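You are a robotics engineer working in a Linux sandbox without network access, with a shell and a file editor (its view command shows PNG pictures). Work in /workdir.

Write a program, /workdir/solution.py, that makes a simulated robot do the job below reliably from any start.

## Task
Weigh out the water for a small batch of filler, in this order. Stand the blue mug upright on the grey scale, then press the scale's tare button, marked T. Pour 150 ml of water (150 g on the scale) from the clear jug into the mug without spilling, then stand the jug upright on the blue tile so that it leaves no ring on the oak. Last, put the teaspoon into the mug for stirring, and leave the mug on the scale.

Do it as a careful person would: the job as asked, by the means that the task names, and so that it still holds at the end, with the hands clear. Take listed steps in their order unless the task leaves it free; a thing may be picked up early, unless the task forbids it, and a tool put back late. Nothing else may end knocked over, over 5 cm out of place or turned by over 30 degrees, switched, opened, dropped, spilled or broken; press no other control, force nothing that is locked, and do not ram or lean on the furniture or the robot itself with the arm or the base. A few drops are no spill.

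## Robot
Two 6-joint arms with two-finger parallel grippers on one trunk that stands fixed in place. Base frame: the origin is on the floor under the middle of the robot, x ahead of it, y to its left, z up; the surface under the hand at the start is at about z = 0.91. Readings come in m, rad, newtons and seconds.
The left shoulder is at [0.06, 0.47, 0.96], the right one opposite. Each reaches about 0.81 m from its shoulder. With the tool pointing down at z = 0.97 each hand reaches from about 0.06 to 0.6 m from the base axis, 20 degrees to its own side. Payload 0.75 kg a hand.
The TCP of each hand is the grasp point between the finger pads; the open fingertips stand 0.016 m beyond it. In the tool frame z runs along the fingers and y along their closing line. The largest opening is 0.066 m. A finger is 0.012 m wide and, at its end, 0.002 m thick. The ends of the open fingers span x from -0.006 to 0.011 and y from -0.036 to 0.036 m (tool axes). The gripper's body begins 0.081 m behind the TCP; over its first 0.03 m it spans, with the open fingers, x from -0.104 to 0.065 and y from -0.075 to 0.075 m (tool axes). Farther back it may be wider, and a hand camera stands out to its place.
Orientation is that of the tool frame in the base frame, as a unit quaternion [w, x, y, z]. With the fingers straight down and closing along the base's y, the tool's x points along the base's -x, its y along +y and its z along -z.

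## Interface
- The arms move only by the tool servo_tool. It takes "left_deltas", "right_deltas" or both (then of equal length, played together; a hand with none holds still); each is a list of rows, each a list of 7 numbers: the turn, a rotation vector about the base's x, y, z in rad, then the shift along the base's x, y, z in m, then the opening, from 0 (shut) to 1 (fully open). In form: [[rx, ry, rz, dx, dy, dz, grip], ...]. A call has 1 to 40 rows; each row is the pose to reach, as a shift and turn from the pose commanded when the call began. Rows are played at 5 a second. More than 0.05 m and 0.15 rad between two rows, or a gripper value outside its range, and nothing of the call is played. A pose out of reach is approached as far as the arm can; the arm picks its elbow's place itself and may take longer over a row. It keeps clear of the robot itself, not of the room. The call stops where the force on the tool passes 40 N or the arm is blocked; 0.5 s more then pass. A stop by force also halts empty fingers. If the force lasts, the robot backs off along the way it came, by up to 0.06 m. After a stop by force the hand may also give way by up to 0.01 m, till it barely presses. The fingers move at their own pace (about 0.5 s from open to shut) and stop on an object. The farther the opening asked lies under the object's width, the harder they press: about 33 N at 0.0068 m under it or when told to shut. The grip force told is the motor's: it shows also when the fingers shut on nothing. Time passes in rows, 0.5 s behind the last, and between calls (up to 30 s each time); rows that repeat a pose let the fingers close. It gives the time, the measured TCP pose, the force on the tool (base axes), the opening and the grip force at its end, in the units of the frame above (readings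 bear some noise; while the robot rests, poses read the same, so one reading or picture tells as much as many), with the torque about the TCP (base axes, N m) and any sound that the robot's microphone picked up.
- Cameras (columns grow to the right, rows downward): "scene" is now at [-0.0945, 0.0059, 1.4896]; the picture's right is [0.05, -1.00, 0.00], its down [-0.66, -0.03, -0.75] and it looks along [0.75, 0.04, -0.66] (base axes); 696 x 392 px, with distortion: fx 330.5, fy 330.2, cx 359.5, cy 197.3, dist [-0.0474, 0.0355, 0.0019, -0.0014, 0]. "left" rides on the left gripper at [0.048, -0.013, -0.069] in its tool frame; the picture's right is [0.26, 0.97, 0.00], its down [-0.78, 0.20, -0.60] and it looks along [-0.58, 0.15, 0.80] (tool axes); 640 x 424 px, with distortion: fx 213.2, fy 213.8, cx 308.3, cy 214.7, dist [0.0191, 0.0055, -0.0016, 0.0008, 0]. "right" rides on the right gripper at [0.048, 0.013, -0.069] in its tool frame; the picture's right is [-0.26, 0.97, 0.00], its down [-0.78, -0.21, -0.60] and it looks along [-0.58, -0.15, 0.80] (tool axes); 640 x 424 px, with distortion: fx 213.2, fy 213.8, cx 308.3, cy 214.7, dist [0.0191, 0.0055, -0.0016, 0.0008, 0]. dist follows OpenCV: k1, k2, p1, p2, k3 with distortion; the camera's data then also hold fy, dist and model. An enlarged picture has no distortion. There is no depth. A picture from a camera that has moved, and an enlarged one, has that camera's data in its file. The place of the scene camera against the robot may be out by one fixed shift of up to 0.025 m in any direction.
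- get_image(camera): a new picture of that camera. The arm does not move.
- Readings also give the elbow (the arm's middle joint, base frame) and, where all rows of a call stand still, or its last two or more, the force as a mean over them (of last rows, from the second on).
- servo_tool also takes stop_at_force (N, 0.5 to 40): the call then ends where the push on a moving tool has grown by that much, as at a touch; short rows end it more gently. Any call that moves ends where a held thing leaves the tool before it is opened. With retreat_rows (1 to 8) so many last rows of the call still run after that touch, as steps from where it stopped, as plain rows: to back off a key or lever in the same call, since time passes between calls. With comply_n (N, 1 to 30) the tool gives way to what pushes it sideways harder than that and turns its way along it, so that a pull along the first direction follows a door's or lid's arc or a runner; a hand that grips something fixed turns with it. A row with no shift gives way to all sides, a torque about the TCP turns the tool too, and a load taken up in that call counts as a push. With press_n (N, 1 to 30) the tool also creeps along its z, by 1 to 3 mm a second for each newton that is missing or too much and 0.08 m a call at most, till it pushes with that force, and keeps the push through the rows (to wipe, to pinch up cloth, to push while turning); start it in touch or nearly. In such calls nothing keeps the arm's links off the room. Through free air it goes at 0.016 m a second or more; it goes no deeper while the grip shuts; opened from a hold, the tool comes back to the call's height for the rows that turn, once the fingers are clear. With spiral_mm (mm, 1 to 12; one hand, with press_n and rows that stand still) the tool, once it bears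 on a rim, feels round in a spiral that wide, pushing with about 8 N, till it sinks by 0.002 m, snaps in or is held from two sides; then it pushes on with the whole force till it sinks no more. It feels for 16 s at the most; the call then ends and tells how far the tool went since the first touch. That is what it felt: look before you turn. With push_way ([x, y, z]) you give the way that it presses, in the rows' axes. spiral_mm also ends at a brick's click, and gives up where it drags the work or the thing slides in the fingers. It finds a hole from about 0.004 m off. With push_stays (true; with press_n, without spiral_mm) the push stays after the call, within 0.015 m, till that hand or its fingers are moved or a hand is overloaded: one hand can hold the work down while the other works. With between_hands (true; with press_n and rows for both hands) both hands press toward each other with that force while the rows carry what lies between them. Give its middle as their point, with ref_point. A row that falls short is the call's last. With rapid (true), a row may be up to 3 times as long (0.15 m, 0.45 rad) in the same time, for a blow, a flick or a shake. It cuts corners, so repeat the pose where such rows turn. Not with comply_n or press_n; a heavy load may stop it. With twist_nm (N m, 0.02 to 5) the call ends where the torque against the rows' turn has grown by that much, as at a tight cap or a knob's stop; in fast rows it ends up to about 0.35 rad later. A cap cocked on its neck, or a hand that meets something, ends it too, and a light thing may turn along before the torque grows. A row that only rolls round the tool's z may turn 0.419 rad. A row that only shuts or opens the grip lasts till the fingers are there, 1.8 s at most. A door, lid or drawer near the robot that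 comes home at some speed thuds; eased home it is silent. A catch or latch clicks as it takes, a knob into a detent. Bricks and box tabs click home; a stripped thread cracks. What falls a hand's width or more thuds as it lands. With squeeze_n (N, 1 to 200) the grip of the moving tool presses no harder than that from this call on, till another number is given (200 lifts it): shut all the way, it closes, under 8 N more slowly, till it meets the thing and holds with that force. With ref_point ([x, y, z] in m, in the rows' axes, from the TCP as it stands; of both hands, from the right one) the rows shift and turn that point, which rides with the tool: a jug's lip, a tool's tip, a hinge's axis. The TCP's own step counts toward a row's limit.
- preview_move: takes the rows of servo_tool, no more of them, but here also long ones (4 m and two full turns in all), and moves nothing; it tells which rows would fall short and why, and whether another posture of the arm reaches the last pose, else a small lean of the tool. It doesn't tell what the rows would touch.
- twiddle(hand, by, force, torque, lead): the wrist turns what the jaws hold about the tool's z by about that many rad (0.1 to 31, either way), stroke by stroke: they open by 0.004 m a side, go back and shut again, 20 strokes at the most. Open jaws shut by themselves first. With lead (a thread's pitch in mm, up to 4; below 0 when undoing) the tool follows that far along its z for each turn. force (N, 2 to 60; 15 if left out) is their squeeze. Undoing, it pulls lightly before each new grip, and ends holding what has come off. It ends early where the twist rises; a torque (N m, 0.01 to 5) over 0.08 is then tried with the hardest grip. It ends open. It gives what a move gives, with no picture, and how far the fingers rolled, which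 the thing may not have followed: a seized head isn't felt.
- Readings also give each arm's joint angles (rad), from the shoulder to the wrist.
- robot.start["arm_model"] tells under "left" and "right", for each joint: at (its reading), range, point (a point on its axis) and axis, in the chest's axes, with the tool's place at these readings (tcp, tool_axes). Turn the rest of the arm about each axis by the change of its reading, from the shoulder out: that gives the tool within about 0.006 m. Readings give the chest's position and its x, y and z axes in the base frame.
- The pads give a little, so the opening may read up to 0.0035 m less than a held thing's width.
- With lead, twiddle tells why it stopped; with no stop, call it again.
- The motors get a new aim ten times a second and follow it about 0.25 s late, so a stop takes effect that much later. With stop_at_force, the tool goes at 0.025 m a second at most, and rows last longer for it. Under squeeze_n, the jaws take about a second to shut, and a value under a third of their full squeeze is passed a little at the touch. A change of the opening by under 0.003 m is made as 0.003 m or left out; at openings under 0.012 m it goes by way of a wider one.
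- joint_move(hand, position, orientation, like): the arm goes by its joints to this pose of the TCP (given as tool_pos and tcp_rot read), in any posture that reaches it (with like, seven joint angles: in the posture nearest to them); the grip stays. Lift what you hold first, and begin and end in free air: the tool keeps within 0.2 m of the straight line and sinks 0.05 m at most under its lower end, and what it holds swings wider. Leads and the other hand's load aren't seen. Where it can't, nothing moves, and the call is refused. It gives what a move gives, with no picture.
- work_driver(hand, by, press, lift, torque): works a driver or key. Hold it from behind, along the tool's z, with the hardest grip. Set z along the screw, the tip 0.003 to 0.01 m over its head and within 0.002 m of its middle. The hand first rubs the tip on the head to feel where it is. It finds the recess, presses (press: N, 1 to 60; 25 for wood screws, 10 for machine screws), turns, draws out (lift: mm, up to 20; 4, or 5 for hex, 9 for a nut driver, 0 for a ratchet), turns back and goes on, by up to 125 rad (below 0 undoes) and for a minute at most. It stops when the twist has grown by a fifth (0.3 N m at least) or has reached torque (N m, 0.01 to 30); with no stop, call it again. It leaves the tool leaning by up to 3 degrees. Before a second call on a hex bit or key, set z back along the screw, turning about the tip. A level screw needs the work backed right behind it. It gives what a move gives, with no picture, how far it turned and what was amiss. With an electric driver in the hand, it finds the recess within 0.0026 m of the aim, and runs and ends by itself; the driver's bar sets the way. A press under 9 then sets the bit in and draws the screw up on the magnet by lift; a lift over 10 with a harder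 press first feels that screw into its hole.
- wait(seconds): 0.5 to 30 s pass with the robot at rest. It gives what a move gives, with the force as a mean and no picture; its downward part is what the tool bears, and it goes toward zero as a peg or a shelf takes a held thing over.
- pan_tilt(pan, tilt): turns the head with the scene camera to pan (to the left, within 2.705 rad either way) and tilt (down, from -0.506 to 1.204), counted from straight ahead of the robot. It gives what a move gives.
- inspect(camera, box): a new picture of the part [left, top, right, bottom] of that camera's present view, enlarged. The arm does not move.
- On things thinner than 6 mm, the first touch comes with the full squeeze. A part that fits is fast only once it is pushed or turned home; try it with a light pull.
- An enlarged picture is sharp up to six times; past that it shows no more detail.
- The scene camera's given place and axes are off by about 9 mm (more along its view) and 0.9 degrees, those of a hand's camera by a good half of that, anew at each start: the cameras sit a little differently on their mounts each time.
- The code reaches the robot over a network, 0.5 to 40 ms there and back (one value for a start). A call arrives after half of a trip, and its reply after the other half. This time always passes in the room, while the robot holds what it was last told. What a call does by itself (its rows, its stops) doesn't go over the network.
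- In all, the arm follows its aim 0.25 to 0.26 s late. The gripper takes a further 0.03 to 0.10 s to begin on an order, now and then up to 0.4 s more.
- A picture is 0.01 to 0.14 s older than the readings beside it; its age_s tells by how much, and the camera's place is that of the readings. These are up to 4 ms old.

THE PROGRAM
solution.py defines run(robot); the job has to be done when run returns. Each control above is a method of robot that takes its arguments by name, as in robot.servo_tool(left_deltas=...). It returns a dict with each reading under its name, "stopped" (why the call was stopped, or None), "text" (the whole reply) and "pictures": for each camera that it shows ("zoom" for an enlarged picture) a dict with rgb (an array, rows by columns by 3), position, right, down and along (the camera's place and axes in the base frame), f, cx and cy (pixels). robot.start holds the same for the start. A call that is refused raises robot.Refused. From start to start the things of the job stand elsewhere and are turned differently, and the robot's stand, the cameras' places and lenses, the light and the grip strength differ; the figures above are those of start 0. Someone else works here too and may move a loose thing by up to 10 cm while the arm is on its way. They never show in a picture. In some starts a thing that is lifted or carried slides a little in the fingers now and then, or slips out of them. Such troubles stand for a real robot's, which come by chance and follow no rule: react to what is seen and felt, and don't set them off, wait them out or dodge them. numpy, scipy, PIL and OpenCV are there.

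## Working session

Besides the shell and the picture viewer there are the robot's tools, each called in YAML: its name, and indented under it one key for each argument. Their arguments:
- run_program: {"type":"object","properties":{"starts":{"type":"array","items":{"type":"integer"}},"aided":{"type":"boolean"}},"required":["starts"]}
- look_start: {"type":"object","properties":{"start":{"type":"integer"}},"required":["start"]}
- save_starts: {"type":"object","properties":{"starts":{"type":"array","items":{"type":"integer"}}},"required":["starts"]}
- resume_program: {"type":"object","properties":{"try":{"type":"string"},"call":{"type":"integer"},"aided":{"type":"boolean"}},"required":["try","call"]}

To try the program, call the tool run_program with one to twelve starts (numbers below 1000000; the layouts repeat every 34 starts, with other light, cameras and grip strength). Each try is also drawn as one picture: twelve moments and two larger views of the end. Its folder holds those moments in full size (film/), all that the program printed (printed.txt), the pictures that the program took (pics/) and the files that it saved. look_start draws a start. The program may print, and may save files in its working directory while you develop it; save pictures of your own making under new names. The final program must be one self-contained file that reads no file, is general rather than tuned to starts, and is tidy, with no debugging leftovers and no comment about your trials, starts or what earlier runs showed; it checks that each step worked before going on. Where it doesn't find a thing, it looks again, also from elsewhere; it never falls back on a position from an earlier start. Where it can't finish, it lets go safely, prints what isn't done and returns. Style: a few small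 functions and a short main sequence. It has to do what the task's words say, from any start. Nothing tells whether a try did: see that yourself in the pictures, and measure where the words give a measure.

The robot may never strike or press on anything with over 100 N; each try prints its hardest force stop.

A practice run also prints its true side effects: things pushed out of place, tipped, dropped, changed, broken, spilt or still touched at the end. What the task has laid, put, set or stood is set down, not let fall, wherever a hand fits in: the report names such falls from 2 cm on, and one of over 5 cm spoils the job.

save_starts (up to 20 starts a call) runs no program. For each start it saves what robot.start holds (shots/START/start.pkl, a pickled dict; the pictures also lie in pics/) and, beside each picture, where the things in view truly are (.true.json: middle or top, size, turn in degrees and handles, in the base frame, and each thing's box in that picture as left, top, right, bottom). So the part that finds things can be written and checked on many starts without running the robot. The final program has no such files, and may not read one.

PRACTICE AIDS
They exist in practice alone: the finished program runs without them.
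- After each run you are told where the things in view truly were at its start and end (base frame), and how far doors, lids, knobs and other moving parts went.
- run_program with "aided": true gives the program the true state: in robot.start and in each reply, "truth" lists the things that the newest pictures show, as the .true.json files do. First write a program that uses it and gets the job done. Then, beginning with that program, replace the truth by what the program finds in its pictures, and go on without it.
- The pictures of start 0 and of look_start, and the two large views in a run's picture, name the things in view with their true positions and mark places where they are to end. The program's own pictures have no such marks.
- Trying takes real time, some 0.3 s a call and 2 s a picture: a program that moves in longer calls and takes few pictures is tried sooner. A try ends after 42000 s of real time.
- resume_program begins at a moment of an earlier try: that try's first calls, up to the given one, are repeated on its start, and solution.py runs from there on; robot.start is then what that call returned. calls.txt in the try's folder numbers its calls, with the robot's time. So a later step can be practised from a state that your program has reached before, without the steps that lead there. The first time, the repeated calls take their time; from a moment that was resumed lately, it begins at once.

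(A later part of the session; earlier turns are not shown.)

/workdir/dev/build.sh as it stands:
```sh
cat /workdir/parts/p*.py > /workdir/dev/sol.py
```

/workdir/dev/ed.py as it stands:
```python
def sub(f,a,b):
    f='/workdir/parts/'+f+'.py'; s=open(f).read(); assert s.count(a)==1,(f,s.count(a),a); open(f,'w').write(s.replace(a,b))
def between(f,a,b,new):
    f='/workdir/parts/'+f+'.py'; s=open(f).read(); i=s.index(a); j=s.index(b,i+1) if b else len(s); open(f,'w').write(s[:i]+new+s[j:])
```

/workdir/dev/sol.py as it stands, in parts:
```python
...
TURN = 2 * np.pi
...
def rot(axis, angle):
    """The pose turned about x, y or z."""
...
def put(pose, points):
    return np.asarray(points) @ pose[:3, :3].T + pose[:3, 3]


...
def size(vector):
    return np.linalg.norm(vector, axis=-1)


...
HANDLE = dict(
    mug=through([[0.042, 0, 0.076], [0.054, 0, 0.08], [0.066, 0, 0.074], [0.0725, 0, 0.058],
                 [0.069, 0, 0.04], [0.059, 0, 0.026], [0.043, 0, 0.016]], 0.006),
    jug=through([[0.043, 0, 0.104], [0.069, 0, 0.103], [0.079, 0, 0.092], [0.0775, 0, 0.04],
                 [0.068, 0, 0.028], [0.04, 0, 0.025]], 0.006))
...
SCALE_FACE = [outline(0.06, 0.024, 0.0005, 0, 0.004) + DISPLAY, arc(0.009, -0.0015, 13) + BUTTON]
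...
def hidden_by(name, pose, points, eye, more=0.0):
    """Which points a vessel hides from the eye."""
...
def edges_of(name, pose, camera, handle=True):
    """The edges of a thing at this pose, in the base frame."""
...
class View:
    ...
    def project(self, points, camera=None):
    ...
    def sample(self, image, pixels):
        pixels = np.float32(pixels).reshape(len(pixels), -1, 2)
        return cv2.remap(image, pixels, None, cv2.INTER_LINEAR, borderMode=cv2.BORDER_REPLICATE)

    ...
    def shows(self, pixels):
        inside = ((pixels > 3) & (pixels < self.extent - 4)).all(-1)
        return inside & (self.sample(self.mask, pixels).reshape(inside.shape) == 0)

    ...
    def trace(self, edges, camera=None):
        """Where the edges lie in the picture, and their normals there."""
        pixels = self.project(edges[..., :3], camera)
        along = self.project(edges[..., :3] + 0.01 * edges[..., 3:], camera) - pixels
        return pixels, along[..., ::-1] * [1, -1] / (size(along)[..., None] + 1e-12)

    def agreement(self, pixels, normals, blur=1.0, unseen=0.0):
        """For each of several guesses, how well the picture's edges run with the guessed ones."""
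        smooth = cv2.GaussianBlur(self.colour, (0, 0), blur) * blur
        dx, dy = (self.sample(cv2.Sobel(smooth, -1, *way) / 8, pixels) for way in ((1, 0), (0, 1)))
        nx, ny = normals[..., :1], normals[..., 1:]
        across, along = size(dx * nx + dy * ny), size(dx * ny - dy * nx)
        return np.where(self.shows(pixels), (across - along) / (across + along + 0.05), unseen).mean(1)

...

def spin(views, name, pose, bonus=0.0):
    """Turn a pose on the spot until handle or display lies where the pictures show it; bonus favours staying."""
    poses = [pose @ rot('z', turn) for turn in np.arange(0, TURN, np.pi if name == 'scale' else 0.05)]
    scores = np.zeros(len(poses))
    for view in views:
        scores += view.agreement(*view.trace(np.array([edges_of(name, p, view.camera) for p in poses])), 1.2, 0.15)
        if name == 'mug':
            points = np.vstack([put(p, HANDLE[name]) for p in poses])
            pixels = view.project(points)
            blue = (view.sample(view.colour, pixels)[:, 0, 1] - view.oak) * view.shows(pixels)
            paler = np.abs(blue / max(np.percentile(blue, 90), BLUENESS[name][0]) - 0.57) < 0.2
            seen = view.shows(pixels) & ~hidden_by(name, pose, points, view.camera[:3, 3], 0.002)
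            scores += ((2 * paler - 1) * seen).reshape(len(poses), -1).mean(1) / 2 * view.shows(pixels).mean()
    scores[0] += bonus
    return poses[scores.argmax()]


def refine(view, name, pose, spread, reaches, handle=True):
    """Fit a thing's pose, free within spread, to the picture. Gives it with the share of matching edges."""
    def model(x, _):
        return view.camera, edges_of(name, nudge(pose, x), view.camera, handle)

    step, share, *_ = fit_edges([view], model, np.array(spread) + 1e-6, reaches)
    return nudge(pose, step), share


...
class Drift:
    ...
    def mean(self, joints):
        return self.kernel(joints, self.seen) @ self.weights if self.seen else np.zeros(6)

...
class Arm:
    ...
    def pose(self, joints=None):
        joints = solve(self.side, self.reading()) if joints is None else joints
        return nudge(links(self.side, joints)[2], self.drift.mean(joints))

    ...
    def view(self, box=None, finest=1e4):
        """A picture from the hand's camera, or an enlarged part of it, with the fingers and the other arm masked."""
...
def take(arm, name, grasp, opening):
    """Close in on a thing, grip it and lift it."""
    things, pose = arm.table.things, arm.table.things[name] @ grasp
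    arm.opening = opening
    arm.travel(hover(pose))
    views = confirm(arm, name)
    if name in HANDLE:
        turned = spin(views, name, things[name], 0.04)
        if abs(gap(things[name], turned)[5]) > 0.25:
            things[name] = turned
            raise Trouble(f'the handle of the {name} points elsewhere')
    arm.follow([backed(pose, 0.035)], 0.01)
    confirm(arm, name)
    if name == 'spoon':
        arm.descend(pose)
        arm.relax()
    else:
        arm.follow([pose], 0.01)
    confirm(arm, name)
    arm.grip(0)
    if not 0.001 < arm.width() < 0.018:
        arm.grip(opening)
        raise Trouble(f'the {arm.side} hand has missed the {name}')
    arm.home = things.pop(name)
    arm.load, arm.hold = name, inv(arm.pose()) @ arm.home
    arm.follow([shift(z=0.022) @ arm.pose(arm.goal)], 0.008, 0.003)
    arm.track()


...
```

View /workdir/dev/m1.png

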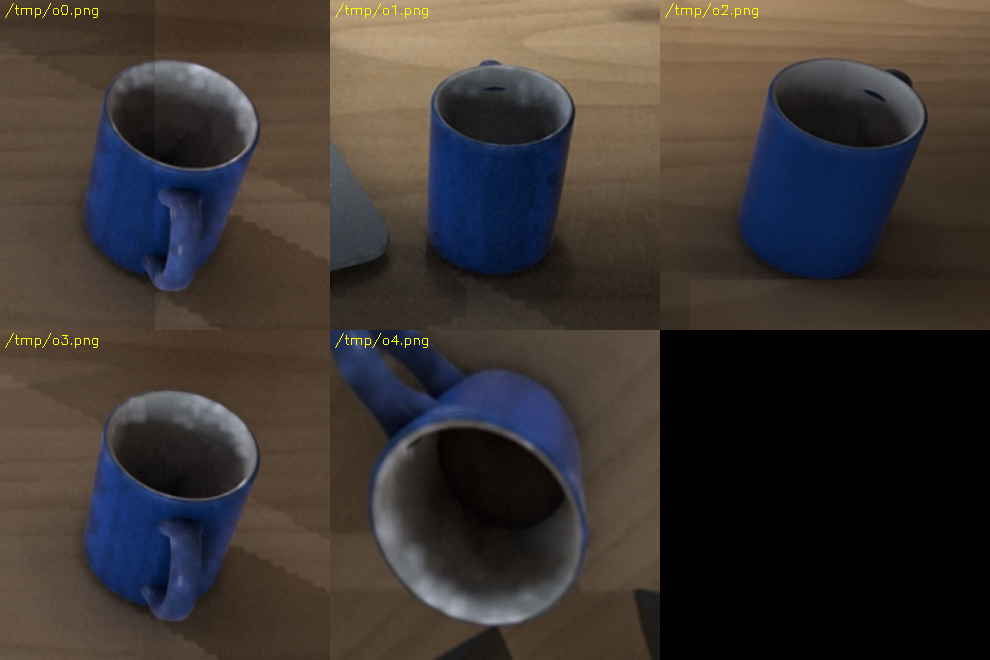

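```bash
cd /workdir && cat > dev/t34.py <<'E'
from t32 import *
TRUE={'024_start6/spin_37':-162,'024_start6/spin_55':-150,'024_start6/spin_92':-156,'025_start0/spin_373':-13,'025_start0/spin_419':-21}
def terms(view,name,pose):
    poses=[pose@rot('z',t) for t in np.arange(0,TURN,0.05)]; eye=view.camera[:3,3]
    tr=view.trace(np.array([edges_of(name,p,view.camera)[-2*len(HANDLE[name]):] for p in poses]))
    e=view.agreement(*tr,1.2,0); u=view.agreement(*tr,1.2,1)-e
    points=np.vstack([put(p,HANDLE[name]) for p in poses]); pixels=view.project(points)
    blue=view.sample(view.colour,pixels)[:,0,1]-view.oak; sh=view.shows(pixels)
    free=sh&~hidden_by(name,pose,points+0.2*(points-eye)/size(points-eye)[:,None],eye,0.004)
    b=((2*(blue>dict(mug=1.0,jug=0.3)[name])-1)*free).reshape(len(poses),-1).mean(1)
    return e,u,b
D=[(tag,name,np.array([terms(v,name,pose) for v in views]).sum(0)) for tag,views,name,pose in H]
ang=np.degrees(np.arange(0,TURN,0.05))
for nm in('mug','jug'):
  for un in(.15,.22,.27,.32):
    for wb in(0,.1,.25):
        out=[];mg=[]
        for tag,name,(e,u,b) in D:
            if name!=nm: continue
            s=e+un*u+wb*b; err=np.abs((ang-TRUE.get(tag,0)+180)%360-180)
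            mg.append(s[err<20].max()-s[err>35].max())
            if err[s.argmax()]>12: out.append((tag,int(err[s.argmax()])))
        print(nm,un,wb,(100*np.sort(mg)[:7]).astype(int),out)
E
cd dev; python t34.py
```

```text
mug 0.15 0 [-4 -2  1  7  7 13 15] [('9', 148), ('16', 177)]
mug 0.15 0.1 [-4 -2  1  7  7 13 15] [('9', 148), ('16', 177)]
mug 0.15 0.25 [-4 -2  1  7  7 13 15] [('9', 148), ('16', 177)]
mug 0.22 0 [0 1 4 5 7 7 8] [('9', 13)]
mug 0.22 0.1 [0 1 4 5 7 7 8] [('9', 13)]
mug 0.22 0.25 [0 1 4 5 7 7 8] [('9', 13)]
mug 0.27 0 [-1  1  2  2  2  4  4] [('9', 13), ('025_start0/spin_142', 134)]
mug 0.27 0.1 [-1  1  2  2  2  4  4] [('9', 13), ('025_start0/spin_142', 134)]
mug 0.27 0.25 [-1  1  2  2  2  4  4] [('9', 13), ('025_start0/spin_142', 134)]
mug 0.32 0 [-7 -4 -4 -1  0  2  2] [('9', 13), ('024_start5/spin_36', 134), ('024_start8/spin_105', 137), ('025_start0/spin_142', 134), ('025_start0/spin_36', 137)]
mug 0.32 0.1 [-7 -4 -4 -1  0  2  2] [('9', 13), ('024_start5/spin_36', 134), ('024_start8/spin_105', 137), ('025_start0/spin_142', 134), ('025_start0/spin_36', 137)]
mug 0.32 0.25 [-7 -4 -4 -1  0  2  2] [('9', 13), ('024_start5/spin_36', 134), ('024_start8/spin_105', 137), ('025_start0/spin_142', 134), ('025_start0/spin_36', 137)]
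jug 0.15 0 [ 0  9 11 14 14 15 17] [('19', 19)]
jug 0.15 0.1 [ 0  9 11 14 14 15 17] []
jug 0.15 0.25 [ 2  9 11 14 14 15 17] []
jug 0.22 0 [ 0  9 10 13 14 14 16] [('19', 19)]
jug 0.22 0.1 [ 0  9 10 13 14 14 16] []
jug 0.22 0.25 [ 2  9 10 13 14 14 16] []
jug 0.27 0 [ 0  9  9 13 14 14 14] [('19', 19)]
jug 0.27 0.1 [ 0  9  9 13 14 14 14] []
jug 0.27 0.25 [ 2  9  9 13 14 14 14] []
jug 0.32 0 [ 0  8  9 12 13 14 14] [('19', 19)]
jug 0.32 0.1 [ 0  8  9 12 13 14 14] []
jug 0.32 0.25 [ 2  8  9 12 13 14 14] []
```

```bash
cd /workdir && cat > dev/t35.py <<'E'
from t32 import *
TRUE={'024_start6/spin_37':-162,'024_start6/spin_55':-150,'024_start6/spin_92':-156,'025_start0/spin_373':-13,'025_start0/spin_419':-21}
def terms(view,name,pose):
    poses=[pose@rot('z',t) for t in np.arange(0,TURN,0.05)]; eye=view.camera[:3,3]; n=len(HANDLE[name])
    E=np.array([edges_of(name,p,view.camera)[-2*n:] for p in poses]); tr=view.trace(E)
    e=view.agreement(*tr,1.2,0); u=view.agreement(*tr,1.2,1)-e
    a,b=tr[0][:,:n],tr[0][:,n:]; m=(a+b)/2
    sm=cv2.GaussianBlur(view.colour,(0,0),1.0)
    cm,cl,cr=(view.sample(sm,p) for p in (m,m+0.9*(a-b),m-0.9*(a-b)))
    seen=view.shows(a)&view.shows(b)
    r=np.sqrt(np.maximum(((cm-cl)*(cm-cr)).sum(-1),0))
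    return [e,u,1-seen.mean(1)]+[(r/(r+k)*seen).mean(1) for k in(.1,.2,.4)]
D=[(tag,name,np.array([terms(v,name,pose) for v in views]).sum(0)) for tag,views,name,pose in H]
ang=np.degrees(np.arange(0,TURN,0.05))
for nm in('mug','jug'):
  for k,uu in((0,.5),(0,.6),(1,.3),(1,.4),(1,.5),(2,.25),(2,.33)):
    for w in(1,3):
        out=[];mg=[]
        for tag,name,(e,u,hid,*R) in D:
            if name!=nm: continue
            s=(e+.2*u+w*(R[k]+uu*hid))/(1+w); err=np.abs((ang-TRUE.get(tag,0)+180)%360-180)
            mg.append(s[err<20].max()-s[err>35].max())
            if err[s.argmax()]>12: out.append((tag,int(err[s.argmax()])))
        print(nm,k,uu,w,(100*np.sort(mg)[:7]).astype(int),out)
E
cd dev; python t35.py
```

```text
mug 0 0.5 1 [-3 -3  0  0  0  1  2] [('9', 13), ('10', 13), ('11', 160), ('18', 169), ('19', 171)]
mug 0 0.5 3 [-3 -2 -2 -1 -1  0  0] [('5', 151), ('9', 13), ('10', 13), ('11', 160), ('18', 169), ('19', 171), ('018_start10/spin_37', 13), ('021_start10/spin_37', 13), ('025_start0/spin_419', 129)]
mug 0 0.6 1 [-8 -8 -5 -3  0  0  0] [('9', 13), ('10', 173), ('11', 160), ('18', 169), ('19', 171)]
mug 0 0.6 3 [-10 -10 -10  -9  -8  -7  -6] [('5', 151), ('9', 13), ('10', 173), ('11', 160), ('18', 169), ('19', 171), ('018_start10/spin_37', 134), ('021_start10/spin_37', 137), ('025_start0/spin_419', 129)]
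mug 1 0.3 1 [0 0 2 3 3 3 3] [('9', 13), ('19', 14)]
mug 1 0.3 3 [0 0 1 1 1 5 6] [('9', 13), ('10', 13), ('18', 14), ('19', 14), ('018_start10/spin_37', 13), ('021_start10/spin_37', 13)]
mug 1 0.4 1 [-1 -1  0  0  1  2  3] [('9', 13), ('11', 160), ('18', 169), ('19', 14)]
mug 1 0.4 3 [0 0 0 0 0 0 1] [('9', 13), ('10', 13), ('18', 169), ('19', 14)]
mug 1 0.5 1 [-6 -6 -3 -1  0  0  2] [('9', 13), ('10', 173), ('11', 160), ('18', 169), ('19', 171)]
mug 1 0.5 3 [-7 -7 -6 -6 -5 -2 -1] [('5', 151), ('9', 13), ('10', 173), ('11', 160), ('18', 169), ('19', 171), ('018_start10/spin_37', 134), ('025_start0/spin_419', 129)]
mug 2 0.25 1 [0 0 1 2 3 3 4] [('9', 13), ('19', 14)]
mug 2 0.25 3 [0 0 1 1 1 4 4] [('9', 13), ('10', 13), ('19', 14)]
mug 2 0.33 1 [-2  0  0  0  0  2  3] [('9', 13), ('11', 160), ('19', 14)]
mug 2 0.33 3 [-1 -1  0  0  0  1  1] [('9', 13), ('10', 13), ('11', 160), ('18', 169), ('19', 171)]
jug 0 0.5 1 [ 6 11 15 17 19 19 25] []
jug 0 0.5 3 [ 9 12 18 19 19 26 26] []
jug 0 0.6 1 [ 6 10 15 16 19 19 25] []
jug 0 0.6 3 [ 9 12 17 18 19 23 26] []
jug 1 0.3 1 [ 4  9 13 14 18 20 23] []
jug 1 0.3 3 [ 6 10 18 19 19 20 25] []
jug 1 0.4 1 [ 4  8 13 13 18 20 23] []
jug 1 0.4 3 [ 6 10 15 19 20 21 25] []
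jug 1 0.5 1 [ 4  7 12 13 18 20 23] []
jug 1 0.5 3 [ 6 10 12 18 19 20 25] []
jug 2 0.25 1 [ 2  6 12 13 15 18 20] []
jug 2 0.25 3 [ 4  8 11 16 16 18 21] []
jug 2 0.33 1 [ 2  5 12 12 15 18 20] []
jug 2 0.33 3 [ 4  8  9 14 16 18 21] []
```

```bash
cd /workdir && cat > dev/t36.py <<'E'
from t32 import *
TRUE={'024_start6/spin_37':-162,'024_start6/spin_55':-150,'024_start6/spin_92':-156,'025_start0/spin_373':-13,'025_start0/spin_419':-21}
def terms(view,name,pose):
    poses=[pose@rot('z',t) for t in np.arange(0,TURN,0.05)]; eye=view.camera[:3,3]; n=len(HANDLE[name])
    E=np.array([edges_of(name,p,view.camera)[-2*n:] for p in poses]); tr=view.trace(E)
    e=view.agreement(*tr,1.2,0); u=view.agreement(*tr,1.2,1)-e
    points=np.vstack([put(p,HANDLE[name]) for p in poses]); pixels=view.project(points)
    blue=view.sample(view.colour,pixels)[:,0,1]-view.oak; sh=view.shows(pixels)
    free=sh&~hidden_by(name,pose,points+0.2*(points-eye)/size(points-eye)[:,None],eye,0.002)
    b=((2*(blue>dict(mug=1.0,jug=0.3)[name])-1)*free).reshape(len(poses),-1).mean(1)
    return e,1-u,b
D=[(tag,name,np.array([terms(v,name,pose) for v in views]).sum(0)) for tag,views,name,pose in H]
ang=np.degrees(np.arange(0,TURN,0.05))
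for nm in('mug','jug'):
  for k,pr in((.05,.2),(.1,.2),(.1,.3),(.2,.3),(.2,.4),(.4,.3)):
    for w in(0,.2):
        out=[];mg=[]
        for tag,name,(e,v,b) in D:
            if name!=nm: continue
            s=(e+w*b+k*pr)/(v+k); err=np.abs((ang-TRUE.get(tag,0)+180)%360-180)
            mg.append(s[err<20].max()-s[err>35].max())
            if err[s.argmax()]>12: out.append((tag,int(err[s.argmax()])))
        print(nm,k,pr,w,(100*np.sort(mg)[:7]).astype(int),out)
E
cd dev; python t36.py
```

```text
mug 0.05 0.2 0 [-24 -23 -22 -15 -15 -14 -11] [('9', 13), ('018_start10/spin_37', 137), ('019_start0/spin_36', 137), ('021_start10/spin_37', 137), ('024_start4/spin_80', 137), ('024_start5/spin_36', 134), ('024_start8/spin_105', 137), ('024_start8/spin_75', 137), ('025_start0/spin_142', 134), ('025_start0/spin_198', 140), ('025_start0/spin_218', 134), ('025_start0/spin_36', 137), ('025_start0/spin_80', 137)]
mug 0.05 0.2 0.2 [-24 -23 -22 -15 -15 -14 -11] [('9', 13), ('018_start10/spin_37', 137), ('019_start0/spin_36', 137), ('021_start10/spin_37', 137), ('024_start4/spin_80', 137), ('024_start5/spin_36', 134), ('024_start8/spin_105', 137), ('024_start8/spin_75', 137), ('025_start0/spin_142', 134), ('025_start0/spin_198', 140), ('025_start0/spin_218', 134), ('025_start0/spin_36', 137), ('025_start0/spin_80', 137)]
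mug 0.1 0.2 0 [-19 -16 -14 -11  -9  -7  -6] [('9', 13), ('018_start10/spin_37', 137), ('019_start0/spin_36', 137), ('021_start10/spin_37', 137), ('024_start4/spin_80', 137), ('024_start5/spin_36', 134), ('024_start8/spin_105', 137), ('024_start8/spin_75', 137), ('025_start0/spin_142', 134), ('025_start0/spin_198', 140), ('025_start0/spin_218', 134), ('025_start0/spin_36', 137), ('025_start0/spin_80', 137)]
mug 0.1 0.2 0.2 [-19 -16 -14 -11  -9  -7  -6] [('9', 13), ('018_start10/spin_37', 137), ('019_start0/spin_36', 137), ('021_start10/spin_37', 137), ('024_start4/spin_80', 137), ('024_start5/spin_36', 134), ('024_start8/spin_105', 137), ('024_start8/spin_75', 137), ('025_start0/spin_142', 134), ('025_start0/spin_198', 140), ('025_start0/spin_218', 134), ('025_start0/spin_36', 137), ('025_start0/spin_80', 137)]
mug 0.1 0.3 0 [-21 -19 -18 -14 -12 -10  -9] [('9', 13), ('018_start10/spin_37', 137), ('019_start0/spin_36', 137), ('021_start10/spin_37', 137), ('024_start4/spin_80', 137), ('024_start5/spin_36', 134), ('024_start8/spin_105', 151), ('024_start8/spin_75', 137), ('025_start0/spin_142', 134), ('025_start0/spin_198', 140), ('025_start0/spin_218', 134), ('025_start0/spin_36', 137), ('025_start0/spin_80', 137)]
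mug 0.1 0.3 0.2 [-21 -19 -18 -14 -12 -10  -9] [('9', 13), ('018_start10/spin_37', 137), ('019_start0/spin_36', 137), ('021_start10/spin_37', 137), ('024_start4/spin_80', 137), ('024_start5/spin_36', 134), ('024_start8/spin_105', 151), ('024_start8/spin_75', 137), ('025_start0/spin_142', 134), ('025_start0/spin_198', 140), ('025_start0/spin_218', 134), ('025_start0/spin_36', 137), ('025_start0/spin_80', 137)]
mug 0.2 0.3 0 [-16 -13 -11  -9  -6  -6  -4] [('9', 13), ('018_start10/spin_37', 137), ('019_start0/spin_36', 137), ('021_start10/spin_37', 137), ('024_start4/spin_80', 137), ('024_start5/spin_36', 134), ('024_start8/spin_105', 137), ('024_start8/spin_75', 137), ('025_start0/spin_142', 134), ('025_start0/spin_198', 140), ('025_start0/spin_218', 134), ('025_start0/spin_36', 137), ('025_start0/spin_80', 137)]
mug 0.2 0.3 0.2 [-16 -13 -11  -9  -6  -6  -4] [('9', 13), ('018_start10/spin_37', 137), ('019_start0/spin_36', 137), ('021_start10/spin_37', 137), ('024_start4/spin_80', 137), ('024_start5/spin_36', 134), ('024_start8/spin_105', 137), ('024_start8/spin_75', 137), ('025_start0/spin_142', 134), ('025_start0/spin_198', 140), ('025_start0/spin_218', 134), ('025_start0/spin_36', 137), ('025_start0/spin_80', 137)]
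mug 0.2 0.4 0 [-19 -17 -16 -12 -12 -10  -8] [('0', 171), ('9', 13), ('11', 160), ('18', 176), ('19', 145), ('018_start10/spin_37', 137), ('019_start0/spin_36', 137), ('021_start10/spin_37', 137), ('024_start4/spin_80', 137), ('024_start5/spin_36', 134), ('024_start8/spin_105', 151), ('024_start8/spin_75', 137), ('025_start0/spin_142', 134), ('025_start0/spin_198', 140), ('025_start0/spin_218', 134), ('025_start0/spin_36', 137), ('025_start0/spin_80', 137)]
mug 0.2 0.4 0.2 [-19 -17 -16 -12 -12 -10  -8] [('0', 171), ('9', 13), ('11', 160), ('18', 176), ('19', 145), ('018_start10/spin_37', 137), ('019_start0/spin_36', 137), ('021_start10/spin_37', 137), ('024_start4/spin_80', 137), ('024_start5/spin_36', 134), ('024_start8/spin_105', 151), ('024_start8/spin_75', 137), ('025_start0/spin_142', 134), ('025_start0/spin_198', 140), ('025_start0/spin_218', 134), ('025_start0/spin_36', 137), ('025_start0/spin_80', 137)]
mug 0.4 0.3 0 [-10  -7  -5  -5  -4  -2  -1] [('9', 13), ('019_start0/spin_36', 137), ('024_start4/spin_80', 137), ('024_start5/spin_36', 134), ('024_start8/spin_105', 137), ('024_start8/spin_75', 137), ('025_start0/spin_142', 134), ('025_start0/spin_218', 134), ('025_start0/spin_36', 137), ('025_start0/spin_80', 137)]
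mug 0.4 0.3 0.2 [-10  -7  -5  -5  -4  -2  -1] [('9', 13), ('019_start0/spin_36', 137), ('024_start4/spin_80', 137), ('024_start5/spin_36', 134), ('024_start8/spin_105', 137), ('024_start8/spin_75', 137), ('025_start0/spin_142', 134), ('025_start0/spin_218', 134), ('025_start0/spin_36', 137), ('025_start0/spin_80', 137)]
jug 0.05 0.2 0 [ 0  8  9 12 12 13 13] [('19', 19)]
jug 0.05 0.2 0.2 [ 5  8 12 12 13 13 13] []
jug 0.1 0.2 0 [ 0  8  9 11 12 12 12] [('19', 19)]
jug 0.1 0.2 0.2 [ 5  8 11 12 12 12 13] []
jug 0.1 0.3 0 [ 0  8  9 11 12 12 12] [('19', 19)]
jug 0.1 0.3 0.2 [ 5  8 11 12 12 12 12] []
jug 0.2 0.3 0 [ 0  7  8 10 11 11 11] [('19', 19)]
jug 0.2 0.3 0.2 [ 4  7 10 11 11 11 12] []
jug 0.2 0.4 0 [ 0  7  8 10 11 11 11] [('19', 19)]
jug 0.2 0.4 0.2 [ 4  7 10 11 11 11 11] []
jug 0.4 0.3 0 [ 0  6  7  8  9 10 10] [('19', 19)]
jug 0.4 0.3 0.2 [ 3  6  8  9  9 10 10] []
```

```bash
cd /workdir && python - <<'E'
import sys; sys.path.insert(0,'dev')
from ed import *
between('p3','''def spin(''','''def refine(''','''def spin(views, name, pose, bonus=0.0):
    """Turn a pose on the spot until handle or display lies where the pictures show it; bonus favours staying."""
    poses = [pose @ rot('z', turn) for turn in np.arange(0, TURN, np.pi if name == 'scale' else 0.05)]
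    count = 2 * len(HANDLE[name]) if name in HANDLE else sum(map(len, SCALE_FACE))
    scores = sum(view.agreement(*view.trace(np.array([edges_of(name, turned, view.camera)[-count:] for turned in poses])),
                                1.2, 0.22) for view in views)
    scores[0] += bonus
    return poses[scores.argmax()]


''')
sub('p7','spin(views, name, things[name], 0.04)','spin(views, name, things[name], 0.09)')
E
sh dev/build.sh; python dev/t11.py | sort -n | sed -E 's/\[[^]]*\]//g' | cut -c1-120; for r in runs/024_start*; do echo $r $(grep -h -- "-- match" $r/log.txt | awk '{printf "%s%s ",substr($3,1,2),$4}' | sed 's/0\././g'); done
```

```text
0  sc(1 -1 0) mu(-0 -3 -0) ju(-1 2 2) ti(0 1 -0) cu(-129 -167) sp(1 -2 -0) 1.8
1  sc(-1 0 0) mu(1 -3 1) ju(1 1 -1) ti(-1 2 0) cu(118 175) sp(-0 -0 1) 1.9
2  sc(-1 -0 0) mu(-0 -2 1) ju(-0 2 1) ti(1 1 -0) cu(-170 132) sp(-7 -2 5) 1.7
4  sc(-0 -2 -1) mu(0 -2 0) ju(-1 2 2) ti(1 2 -0) cu(194 -67) sp(-2 0 -0) 1.9
5  sc(-1 0 1) mu(-1 -3 -0) ju(2 -1 -1) ti(1 3 0) cu(101 197) sp(-1 -3 1) 1.7
6  sc(0 -0 0) mu(-1 -0 -1) ju(-1 -1 3) ti(2 1 -1) cu(101 198) sp(0 -1 -1) 1.5
8  sc(0 -1 -0) mu(1 -1 0) ju(-3 1 -1) ti(2 0 -0) cu(101 198) sp(-4 1 -5) 2.0
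9  sc(-1 -1 0) mu(0 -2 11) ju(-0 0 0) ti(2 2 1) cu(-144 106) sp(-1 -4 1) 1.6
10  sc(-1 -2 1) mu(1 -4 -0) ju(1 4 -0) ti(-1 1 -0) cu(72 174) sp(2 -2 0) 1.9
11  sc(0 -0 -0) mu(-0 -2 -1) ju(-1 2 2) ti(1 1 1) cu(-183 -167) sp(1 -3 1) 2.0
12  sc(-0 -1 -0) mu(-0 -2 -1) ju(-2 1 2) ti(3 1 -0) cu(-176 -94) sp(-0 -3 1) 1.9
13  sc(-2 -0 -1) mu(1 -1 -1) ju(-0 1 -0) ti(1 1 -0) cu(173 -129) sp(-2 -2 0) 1.9
14  sc(1 0 -0) mu(-1 -2 0) ju(-2 -0 0) ti(2 2 -1) cu(191 -104) sp(0 -1 1) 1.7
15  sc(-1 0 -0) mu(0 -0 1) ju(-3 -0 1) ti(4 0 1) cu(204 -131) sp(-1 -0 0) 1.9
16  sc(-1 -0 0) mu(1 -3 -0) ju(1 3 1) ti(-0 1 -1) cu(143 186) sp(-1 -4 -1) 2.2
17  sc(-1 -0 0) mu(1 -2 -0) ju(-2 0 0) ti(2 2 1) cu(101 199) sp(-2 -1 0) 2.0
18  sc(-0 -1 -1) mu(0 -1 1) ju(-1 1 0) ti(1 1 -0) cu(221 -49) sp(-1 -1 0) 2.0
19  sc(-1 -0 1) mu(0 -0 1) ju(0 -0 48) ti(1 1 0) cu(84 217) sp(0 -4 0) 1.7
37  sc(-1 -0 0) mu(-0 -3 -0) ju(-0 1 1) ti(1 2 0) cu(101 199) sp(-1 -1 0) 1.7
41  sc(-1 -0 0) mu(1 -3 1) ju(0 3 1) ti(-0 1 -0) cu(81 189) sp(-3 -0 -4) 1.9
runs/024_start1 sc.84 mu.5 mu.5 mu.57 mu.66 mu.71 mu.63 mu.68 mu.71 mu.59 mu.47 mu.65 mu.55 mu.54 mu.56 mu.61 sc.75 sc.77 mu.5 sc.77 mu.45 mu.44 sc.75 sc.69 sc.7 sc.68 mu.44 ju.6 ju.66 ju.54 ju.65 ju.63 ju.65 ju.73 ju.67 ju.51 ju.45 ju.73 ju.45 ju.66 ju.51 mu.47 mu.48 mu.67 sc.78 ti.74 cu.79 sp.74 mu.45 ju.53 mu.45 ju.53 ju.51 ju.68 ju.5 ju.7 ju.63 ju.69 ju.63 ju.55 ju.35 ju.74 ju.41 ju.8 ju.46 mu.45 mu.49 mu.56 sc.79 ti.78 cu.81 sp.74 mu.43 ju.54
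runs/024_start2 sc.9 mu.8 mu.8 mu.77 mu.75 mu.22 mu.39 sc.91 mu.09 ju.75 ti1.0 cu.85 sp.7 sc.91 mu.78 mu.79 mu.69 mu.72 mu.72 mu.84 mu.77 mu.95 mu.75 mu.74 mu.64 mu.74 mu.66 mu.76 mu.59 sc.85 sc.59 mu.62 sc.91 mu.61 mu.61 sc.85 sc.87 sc.84 sc.97 mu.62 ju.75 ju.74 ju.6 ju.8 ju.56 ju.74 ju.55 mu.61 muNone mu.61 ti.97 ti.92 ti.67 ju.71 mu.59 sp.67 sp.68 sp.63 sp.73 sp.67 sp.58 sp.68 mu.56 muNone
runs/024_start3 sc.73 mu.67 mu.69 mu.7 mu.68 mu.67 mu.69 mu.67 mu.73 sc.69 sc.82 mu.75 sc.73 mu.65 mu.64 sc.67 sc.71 sc.64 sc.71 mu.64 ju.65 ju.65 ju.55 ju.65 ju.6 ju.61 ju.56 ju.68 ju.61 ju.65 ju.72 ju.54 ju.69 ju.46 mu.65 mu.6 mu.58 ti1.0 ti.93 ti.7 ju.67 mu.65 sp.47 sp.56 sp.77 spNone sp.79 spNone sp.77 mu.64 muNone
runs/024_start4 sc.84 mu.51 mu.53 mu.53 mu.62 mu.53 mu.85 mu.5 mu.83 mu.57 muNone mu.62 muNone mu.7 muNone mu.67 sc.96 sc.67 mu.67 sc.84 mu.53 mu.49 sc.84 sc.7 sc.86 sc.58 mu.54 ju.55 ju.59 ju.52 ju.59 ju.54 ju.65 ju.55 ju.68 sc.82 ti.64 cu.8 sp.67 mu.52 ju.72 mu.53 ju.75 ju.72 ju.62 ju.71 ju.59 ju.72 ju.66 ju.72 sc.83 ti.64 cu.82 sp.67 mu.53 ju.8 mu.53 ju.71 ju.77 ju.63 ju.77 ju.59 ju.73 ju.64 ju.69 sc.82 ti.61 cu.82 sp.68 mu.52 ju.75 mu.54 ju.78 ju.73 ju.63 ju.72 ju.65 ju.78 ju.66 ju.72 sc.81 ti.64 cu.82 sp.67 mu.51 ju.81 mu.52 ju.69 ju.74 ju.6 ju.77 ju.61 ju.85 ju.61 ju.69 sc.83 ti.67 cu.82 sp.67 mu.52 ju.72
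runs/024_start5 sc.81 mu.75 mu.74 mu.78 mu.57 mu.75 mu.69 mu.82 mu.73 sc.73 sc.75 mu.69 sc.72 mu.63 mu.65 sc.63 sc.74 scNone sc.72 mu.63 ju.55 ju.58 ju.6 ju.6 ju.56 ju.6 ju.56 ju.6 ju.61 ju.63 ju.67 ju.52 ju.79 ju.58 mu.6 mu.64 mu.74 ti1.0 ti1.0 ti.44 ju.32 mu.63 sp.75 sp.77 sp.38 sp.02 sp.0 sc.71 tiNone cu.84 sp.0 mu.62 ju.72 mu.61 sp.74 sp.63 sp.78 sp.53 sp.55 spNone sp.48 mu.58 muNone
runs/024_start6 sc.81 mu.76 mu.73 mu.76 mu.69 sc.81 mu.77 ju.58 ti1.0 cu.82 sp.75 sc.81 mu.74 mu.79 mu.75 mu.61 mu.74 mu.78 mu.8 mu.77 mu.58 mu.54 mu.7 sc.8 ju.51 ti1.0 cu.81 sp.77 mu.61 sc.78 mu.75 mu.78 mu.79 mu.74 mu.78 mu.77 mu.79 mu.58 sc.8 sc.73 mu.67 sc.77 mu.61 mu.59 sc.75 sc.77 sc.8 sc.78 mu.62 ju.57 ju.55 ju.64 ju.62 ju.71 ju.64 ju.68 ju.66 ju.53 ju.5 ju.56 ju.43 ju.54 ju.42 mu.59 muNone mu.54 tiNone ti1.0 ti.7 ju.72 mu.65 sp.81 sp.82 sp.69 sp.8 sp.68 sp.75 sp.67 mu.74 muNone
runs/024_start7 sc.81 mu.72 mu.72 mu.7 mu.78 mu.85 mu.78 mu.82 mu.91 sc.76 sc.52 mu.76 sc.76 mu.59 mu.61 sc.72 sc.72 sc.71 sc.59 mu.59 ju.67 ju.66 ju.47 ju.64 ju.65 ju.65 ju.59 mu.64 mu.64 mu.6 ti1.0 ti.94 ti.75 ju.34 mu.6 sp.7 sp.68 sp.59 sp.85 sp.82 sp.76 sp.81 mu.59 muNone
runs/024_start8 sc.79 mu.61 mu.61 mu.67 mu.75 mu.65 mu.83 mu.65 mu.81 mu.63 mu.74 mu.61 mu.41 mu.31 sc.79 ju.58 ti1.0 cu.84 sp.61 mu.27 sc.75 mu.61 mu.61 mu.61 mu.53 mu.69 mu.62 mu.67 mu.61 sc.77 ju.62 ti1.0 cu.84 sp.68 mu.69 sc.76 ju.61 ti1.0 cu.84 sp.65 mu.65
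```

```bash
cd /workdir && for r in runs/022_start10 runs/024_start8 runs/024_start3; do echo $r; grep -h -E "register \[|-- track" $r/log.txt | sed 's/  */ /g' | paste - - | cut -c1-170; done; grep -n -E "STOP|>>|== " runs/024_start8/log.txt | cut -c1-150 | head -60
```

```text
runs/022_start10
 -- register ['mug'] n74 [ -6.3 10.2 -13.2 -19.8 -74. -54. ]	 -- track True (558 -228 919 y-177 t4) ERR [-7.1 -0.5 7.2] yaw -179 tilt 3
 -- register ['mug'] n81 [ 2.9 -7.8 -5.7 19.3 -25.5 -32.2]	 -- track True (577 -45 943 y116 t2) ERR [-3.5 -0.5 4.9] yaw 116 tilt 0
 -- register ['jug'] n76 [ 0.8 0.3 0.1 -5. 35.3 -1.7]	 -- track True (432 321 935 y104 t2) ERR [ 0.1 3.7 -0.2] yaw 106 tilt 1
 -- register ['jug'] n72 [ -3.1 2.4 -5.1 128. 112.4 -21.6]	 -- track True (497 -96 955 y134 t10) ERR [-3. 0.7 0.4] yaw 137 tilt 8
 -- register ['jug'] n92 [ 0.6 -2.2 -1.5 11.5 -5.7 -0.2]	 -- track True (498 -119 1000 y136 t31) ERR [-1.6 -0.5 -1. ] yaw 139 tilt 31
 -- register ['jug'] n44 [-1.3 2.6 3.2 44.6 9.6 9.5]	 -- track True (602 346 941 y-170 t3) ERR [-2.4 0.9 2.8] yaw -165 tilt 4
 -- register ['spoon'] n36 [ -0.5 -4.7 -1.2 13.3 114.3 -0.4]	 -- track True (334 -33 927 y165 t6) ERR [-3. -1.3 -5. ] yaw 167 tilt 10
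 -- register ['spoon'] n25 [ 6.6 2.4 -4. 36.3 121.6 89. ]	 -- track True (602 -26 1115 y-164 t71) ERR [ 9.6 2.3 -4.2] yaw -136 tilt 85
runs/024_start8
 -- register ['mug'] n110 [ -0.8 -0.4 0.4 -6.2 -10.7 -41.8]	 -- track True (496 -176 933 y84 t1) ERR [-0.5 -1.7 -0.3] yaw 84 tilt 0
 -- register ['mug'] n87 [ 2.6 5.1 -2.4 3.6 7. 29.8]	 -- track True (495 -172 930 y-173 t1) ERR [-1.9 -3.4 -0.9] yaw -175 tilt 1
 -- register ['mug'] n72 [ 0.3 1.3 -2.7 -26.2 -26.7 8.3]	 -- track True (445 -164 930 y-168 t2) ERR [ 0.3 -2.7 -2. ] yaw -168 tilt 1
 -- register ['mug'] n41 [ 0.1 1.3 0.6 -75. 212.5 -10.3]	 -- track True (426 -166 916 y-169 t14) ERR [-0.5 -4. -9.4] yaw -168 tilt 29
runs/024_start3
 -- register ['mug'] n91 [ -1.1 -0.2 -1.9 0.8 -33.8 2.8]	 -- track True (487 -227 932 y-143 t2) ERR [ 0.4 -1.9 0.1] yaw -142 tilt 0
 -- register ['mug'] n91 [ 0.1 -0.3 0.5 2. 4.3 -4.9]	 -- track True (572 -35 949 y-137 t0) ERR [-0.4 -1.9 1.3] yaw -135 tilt 2
 -- register ['jug'] n115 [-0.2 -1.1 -0. 11.1 9.9 83.7]	 -- track True (436 194 933 y-119 t1) ERR [-0.4 0.4 0.1] yaw -118 tilt 0
 -- register ['jug'] n100 [ -0.1 1.8 1.1 -20.1 -5.8 11.2]	 -- track True (435 192 931 y171 t1) ERR [-0. 1.9 -1.5] yaw 172 tilt 2
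 -- register ['jug'] n75 [ -0.5 0.2 1.1 0.9 63.1 -34.2]	 -- track True (425 189 932 y171 t3) ERR [-2.5 -0.8 -0.1] yaw 174 tilt 1
 -- register ['jug'] n81 [ 2.1 -0.7 -2.5 -5.7 12.2 13.9]	 -- track True (644 37 962 y136 t1) ERR [1.6 0.8 0.6] yaw 138 tilt 1
 -- register ['jug'] n62 [-0.8 -1.3 1.9 28.7 20.1 26.8]	 -- track True (653 51 1005 y137 t32) ERR [-1. -0.3 2.2] yaw 137 tilt 32
 -- register ['jug'] n56 [ 1. 1.8 0.4 -11.2 27.5 41. ]	 -- track True (666 64 1021 y137 t60) ERR [ 0.1 2. -0.8] yaw 134 tilt 60
 -- register ['jug'] n92 [ -1.9 0.6 -0. -52.6 -64.4 -10. ]	 -- track True (684 221 940 y134 t5) ERR [2.5 1.5 1.3] yaw 137 tilt 5
 -- register ['spoon'] n23 [ 0. -0.2 -2.5 -97.8 90.6 -7.4]	 -- track False (332 -109 933 y-55 t0) ERR [-0.3 -0.6 0.7] yaw -54 tilt 0
 -- register ['spoon'] n30 [-1. -0.5 0.4 23.8 32.3 80.4]	 -- track True (580 -31 1125 y-169 t81) ERR [-1.8 -2. 2.5] yaw -162 tilt 82
1:   == STEP find the things wall 0 cpu 1
42:   == STEP stand the mug on the scale wall 52 cpu 6
54:   >> turn_handle mug
55:   >> take mug
88:   >> set_down
109:   >> release
116:   >> take mug
136:85 servo_tool t110.8 r n1 p[ 442.6 -185.8  988.9] F[3.7 5.3 2.5] w39.8 STOP stopped in row 1 (right hand): the force on the tool passed its limit 
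137:86 servo_tool t112.1 r n2 p[ 441.6 -185.5  988.2] F[1.9 2.7 1.7] w39.8 STOP stopped in row 2 (right hand): the force on the tool passed its limit 
138:87 servo_tool t113.5 r n2 p[ 442.6 -186.2  988.5] F[ 1.5 -2.1 -0.6] w39.8 STOP stopped in row 2 (right hand): the force on the tool passed its lim
139:   >> recover
141:   >> release
172:   >> take mug
206:   >> set_down scale
212:126 servo_tool t154.2 r n1 p[ 588.9  -66.3 1033. ] F[-2.1 -1.7 -2.8] w9.7 STOP stopped in row 1 (right hand): the force on the tool passed its lim
213:127 servo_tool t155.6 r n2 p[ 586.7  -64.5 1032.3] F[-1.7 -0.7 -1.5] w9.4 STOP stopped in row 2 (right hand): the force on the tool passed its lim
214:128 servo_tool t157.0 r n2 p[ 586.1  -65.7 1032.4] F[-1.8 -1.4 -1.6] w9.4 STOP stopped in row 2 (right hand): the force on the tool passed its lim
215:   >> recover
217:   >> set_down
219:131 servo_tool t163.5 r n1 p[ 395.4 -192.8 1005.1] F[2.9 0.9 1.1] w8.6 STOP stopped in row 1 (right hand): the force on the tool passed its limit 
220:132 servo_tool t164.8 r n2 p[ 397.6 -190.3 1005.3] F[ 1.1 -0.6  1.2] w8.6 STOP stopped in row 2 (right hand): the force on the tool passed its lim
221:133 servo_tool t166.0 r n2 p[ 398.6 -190.2 1005.6] F[ 0.4 -2.5 -1. ] w8.6 STOP stopped in row 2 (right hand): the force on the tool passed its lim
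222:   >> recover
224:   >> set_down
225:135 servo_tool t168.5 r n3 p[ 398.6 -189.5 1005.5] F[ 1.  -0.9 -0.1] w8.6 STOP stopped in row 3 (right hand): the force on the tool passed its lim
226:136 servo_tool t169.8 r n3 p[ 398.8 -189.1 1005.5] F[ 0.7 -2.3 -1. ] w8.6 STOP stopped in row 3 (right hand): the force on the tool passed its lim
227:137 servo_tool t171.2 r n3 p[ 398.6 -188.8 1005.4] F[ 1.3 -2.6  0.1] w8.6 STOP stopped in row 3 (right hand): the force on the tool passed its lim
228:   >> recover
230:   >> set_down
233:141 servo_tool t175.2 r n1 p[ 393.4 -186.8 1003.1] F[-1.4  0.3  0.4] w9.0 STOP stopped in row 1 (right hand): the force on the tool passed its lim
234:142 servo_tool t176.3 r n2 p[ 392.1 -185.1 1002.1] F[ 0.4 -2.4  0.7] w9.0 STOP stopped in row 2 (right hand): the force on the tool passed its lim
235:143 servo_tool t177.6 r n2 p[ 390.3 -184.9 1001.1] F[ 0.  -1.8  1.2] w9.0 STOP stopped in row 2 (right hand): the force on the tool passed its lim
236:   == STEP Put back what is held, but for a wet jug, clear the hands away and map the table anew. wall 277 cpu 19
238:   >> recover
240:   >> set_down
241:145 servo_tool t180.0 r n3 p[ 390.1 -184.7 1000.8] F[-0.4 -1.9 -0.1] w9.0 STOP stopped in row 3 (right hand): the force on the tool passed its lim
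242:146 servo_tool t181.3 r n2 p[ 388.6 -184.  1000. ] F[ 0.4 -1.3 -0.3] w9.0 STOP stopped in row 2 (right hand): the force on the tool passed its lim
243:147 servo_tool t182.5 r n2 p[ 388.6 -183.9  999.8] F[ 0.4 -2.2  0.5] w9.0 STOP stopped in row 2 (right hand): the force on the tool passed its lim
244:   >> recover
246:   >> set_down
247:149 servo_tool t185.0 r n3 p[ 387.7 -183.3  999.3] F[ 1.2 -2.3  0.6] w9.0 STOP stopped in row 3 (right hand): the force on the tool passed its lim
248:150 servo_tool t186.2 r n3 p[ 387.5 -183.1  998.9] F[ 0.1 -2.3 -0.8] w9.0 STOP stopped in row 3 (right hand): the force on the tool passed its lim
249:151 servo_tool t187.5 r n3 p[ 387.5 -183.2  998.3] F[ 1.  -2.1  0.1] w9.0 STOP stopped in row 3 (right hand): the force on the tool passed its lim
250:   >> recover
252:   >> set_down
253:153 servo_tool t189.9 r n3 p[ 387.2 -183.1  997.8] F[-0.2 -2.7 -0.3] w9.0 STOP stopped in row 3 (right hand): the force on the tool passed its lim
254:154 servo_tool t191.2 r n2 p[ 386.7 -182.9  997.3] F[ 0.6 -2.1  0.4] w9.0 STOP stopped in row 2 (right hand): the force on the tool passed its lim
255:155 servo_tool t192.5 r n2 p[ 386.5 -182.5  996.6] F[2.1 5.6 3.8] w9.0 STOP stopped in row 2 (right hand): the force on the tool passed its limit 
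256:   >> recover
258:   >> set_down
260:158 servo_tool t195.6 r n1 p[ 385.2 -182.4  995.2] F[2.9 4.1 2.9] w9.0 STOP stopped in row 1 (right hand): the force on the tool passed its limit 
261:159 servo_tool t196.8 r n2 p[ 385.9 -182.   995. ] F[ 1.3 -1.8 -0.8] w9.0 STOP stopped in row 2 (right hand): the force on the tool passed its lim
262:160 servo_tool t198.1 r n2 p[ 387.2 -182.3  994.9] F[3.  2.7 3.9] w9.0 STOP stopped in row 2 (right hand): the force on the tool passed its limit 
263:   >> recover
265:   >> set_down
266:162 servo_tool t200.8 r n3 p[ 386.8 -182.7  993.8] F[2.9 4.7 3.4] w9.0 STOP stopped in row 3 (right hand): the force on the tool passed its limit 
293:   >> release
315:   >> recover
```

```bash
cd /workdir && for r in runs/0{1[6-9],2}*; do [ -f $r/log.txt ] && awk -v r=$r '/>>|== /{ctx=$2" "$3} /STOP/{n++; if(n<=7) print r, ctx, $1, $4, $6,$7,$8,$9, substr($0,index($0,"STOP")+5,60)}' $r/log.txt; done | grep -v start8 | cut -c1-170
```

```text
runs/017_start10 set_down scale 54 r p[ 499.1 -136.1 1058.6] stopped in row 13 (right hand): the held thing left the tool
runs/018_start10 set_down scale 58 r p[ 512.7 -89.1 1059.8] stopped in row 18 (right hand): the held thing left the tool
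runs/022_start3 take spoon 351 r p[ 317.3 -80.4 1021.6] stopped in row 6 (right hand): the held thing left the tool;
runs/024_start1 take jug 212 l p[ 666.6 25.7 1019.3] stopped in row 3 (left hand): the force on the tool passed i
runs/024_start1 take jug 213 l p[ 668. 26. 1046.6] stopped in row 5 (left hand): the force on the tool passed i
runs/024_start1 take jug 214 l p[ 668. 24.9 1045.1] stopped in row 3 (left hand): the force on the tool passed i
runs/024_start1 take jug 215 l p[ 668.2 27.1 1018.7] stopped in row 3 (left hand): the force on the tool passed i
runs/024_start1 take jug 216 l p[ 667.1 26.5 1019.6] stopped in row 4 (left hand): the force on the tool passed i
runs/024_start1 take jug 218 l p[ 669.2 29.2 1017.6] stopped in row 1 (left hand): the force on the tool passed i
runs/024_start1 take jug 219 l p[ 667. 27.5 1017.8] stopped in row 2 (left hand): the force on the tool passed i
```

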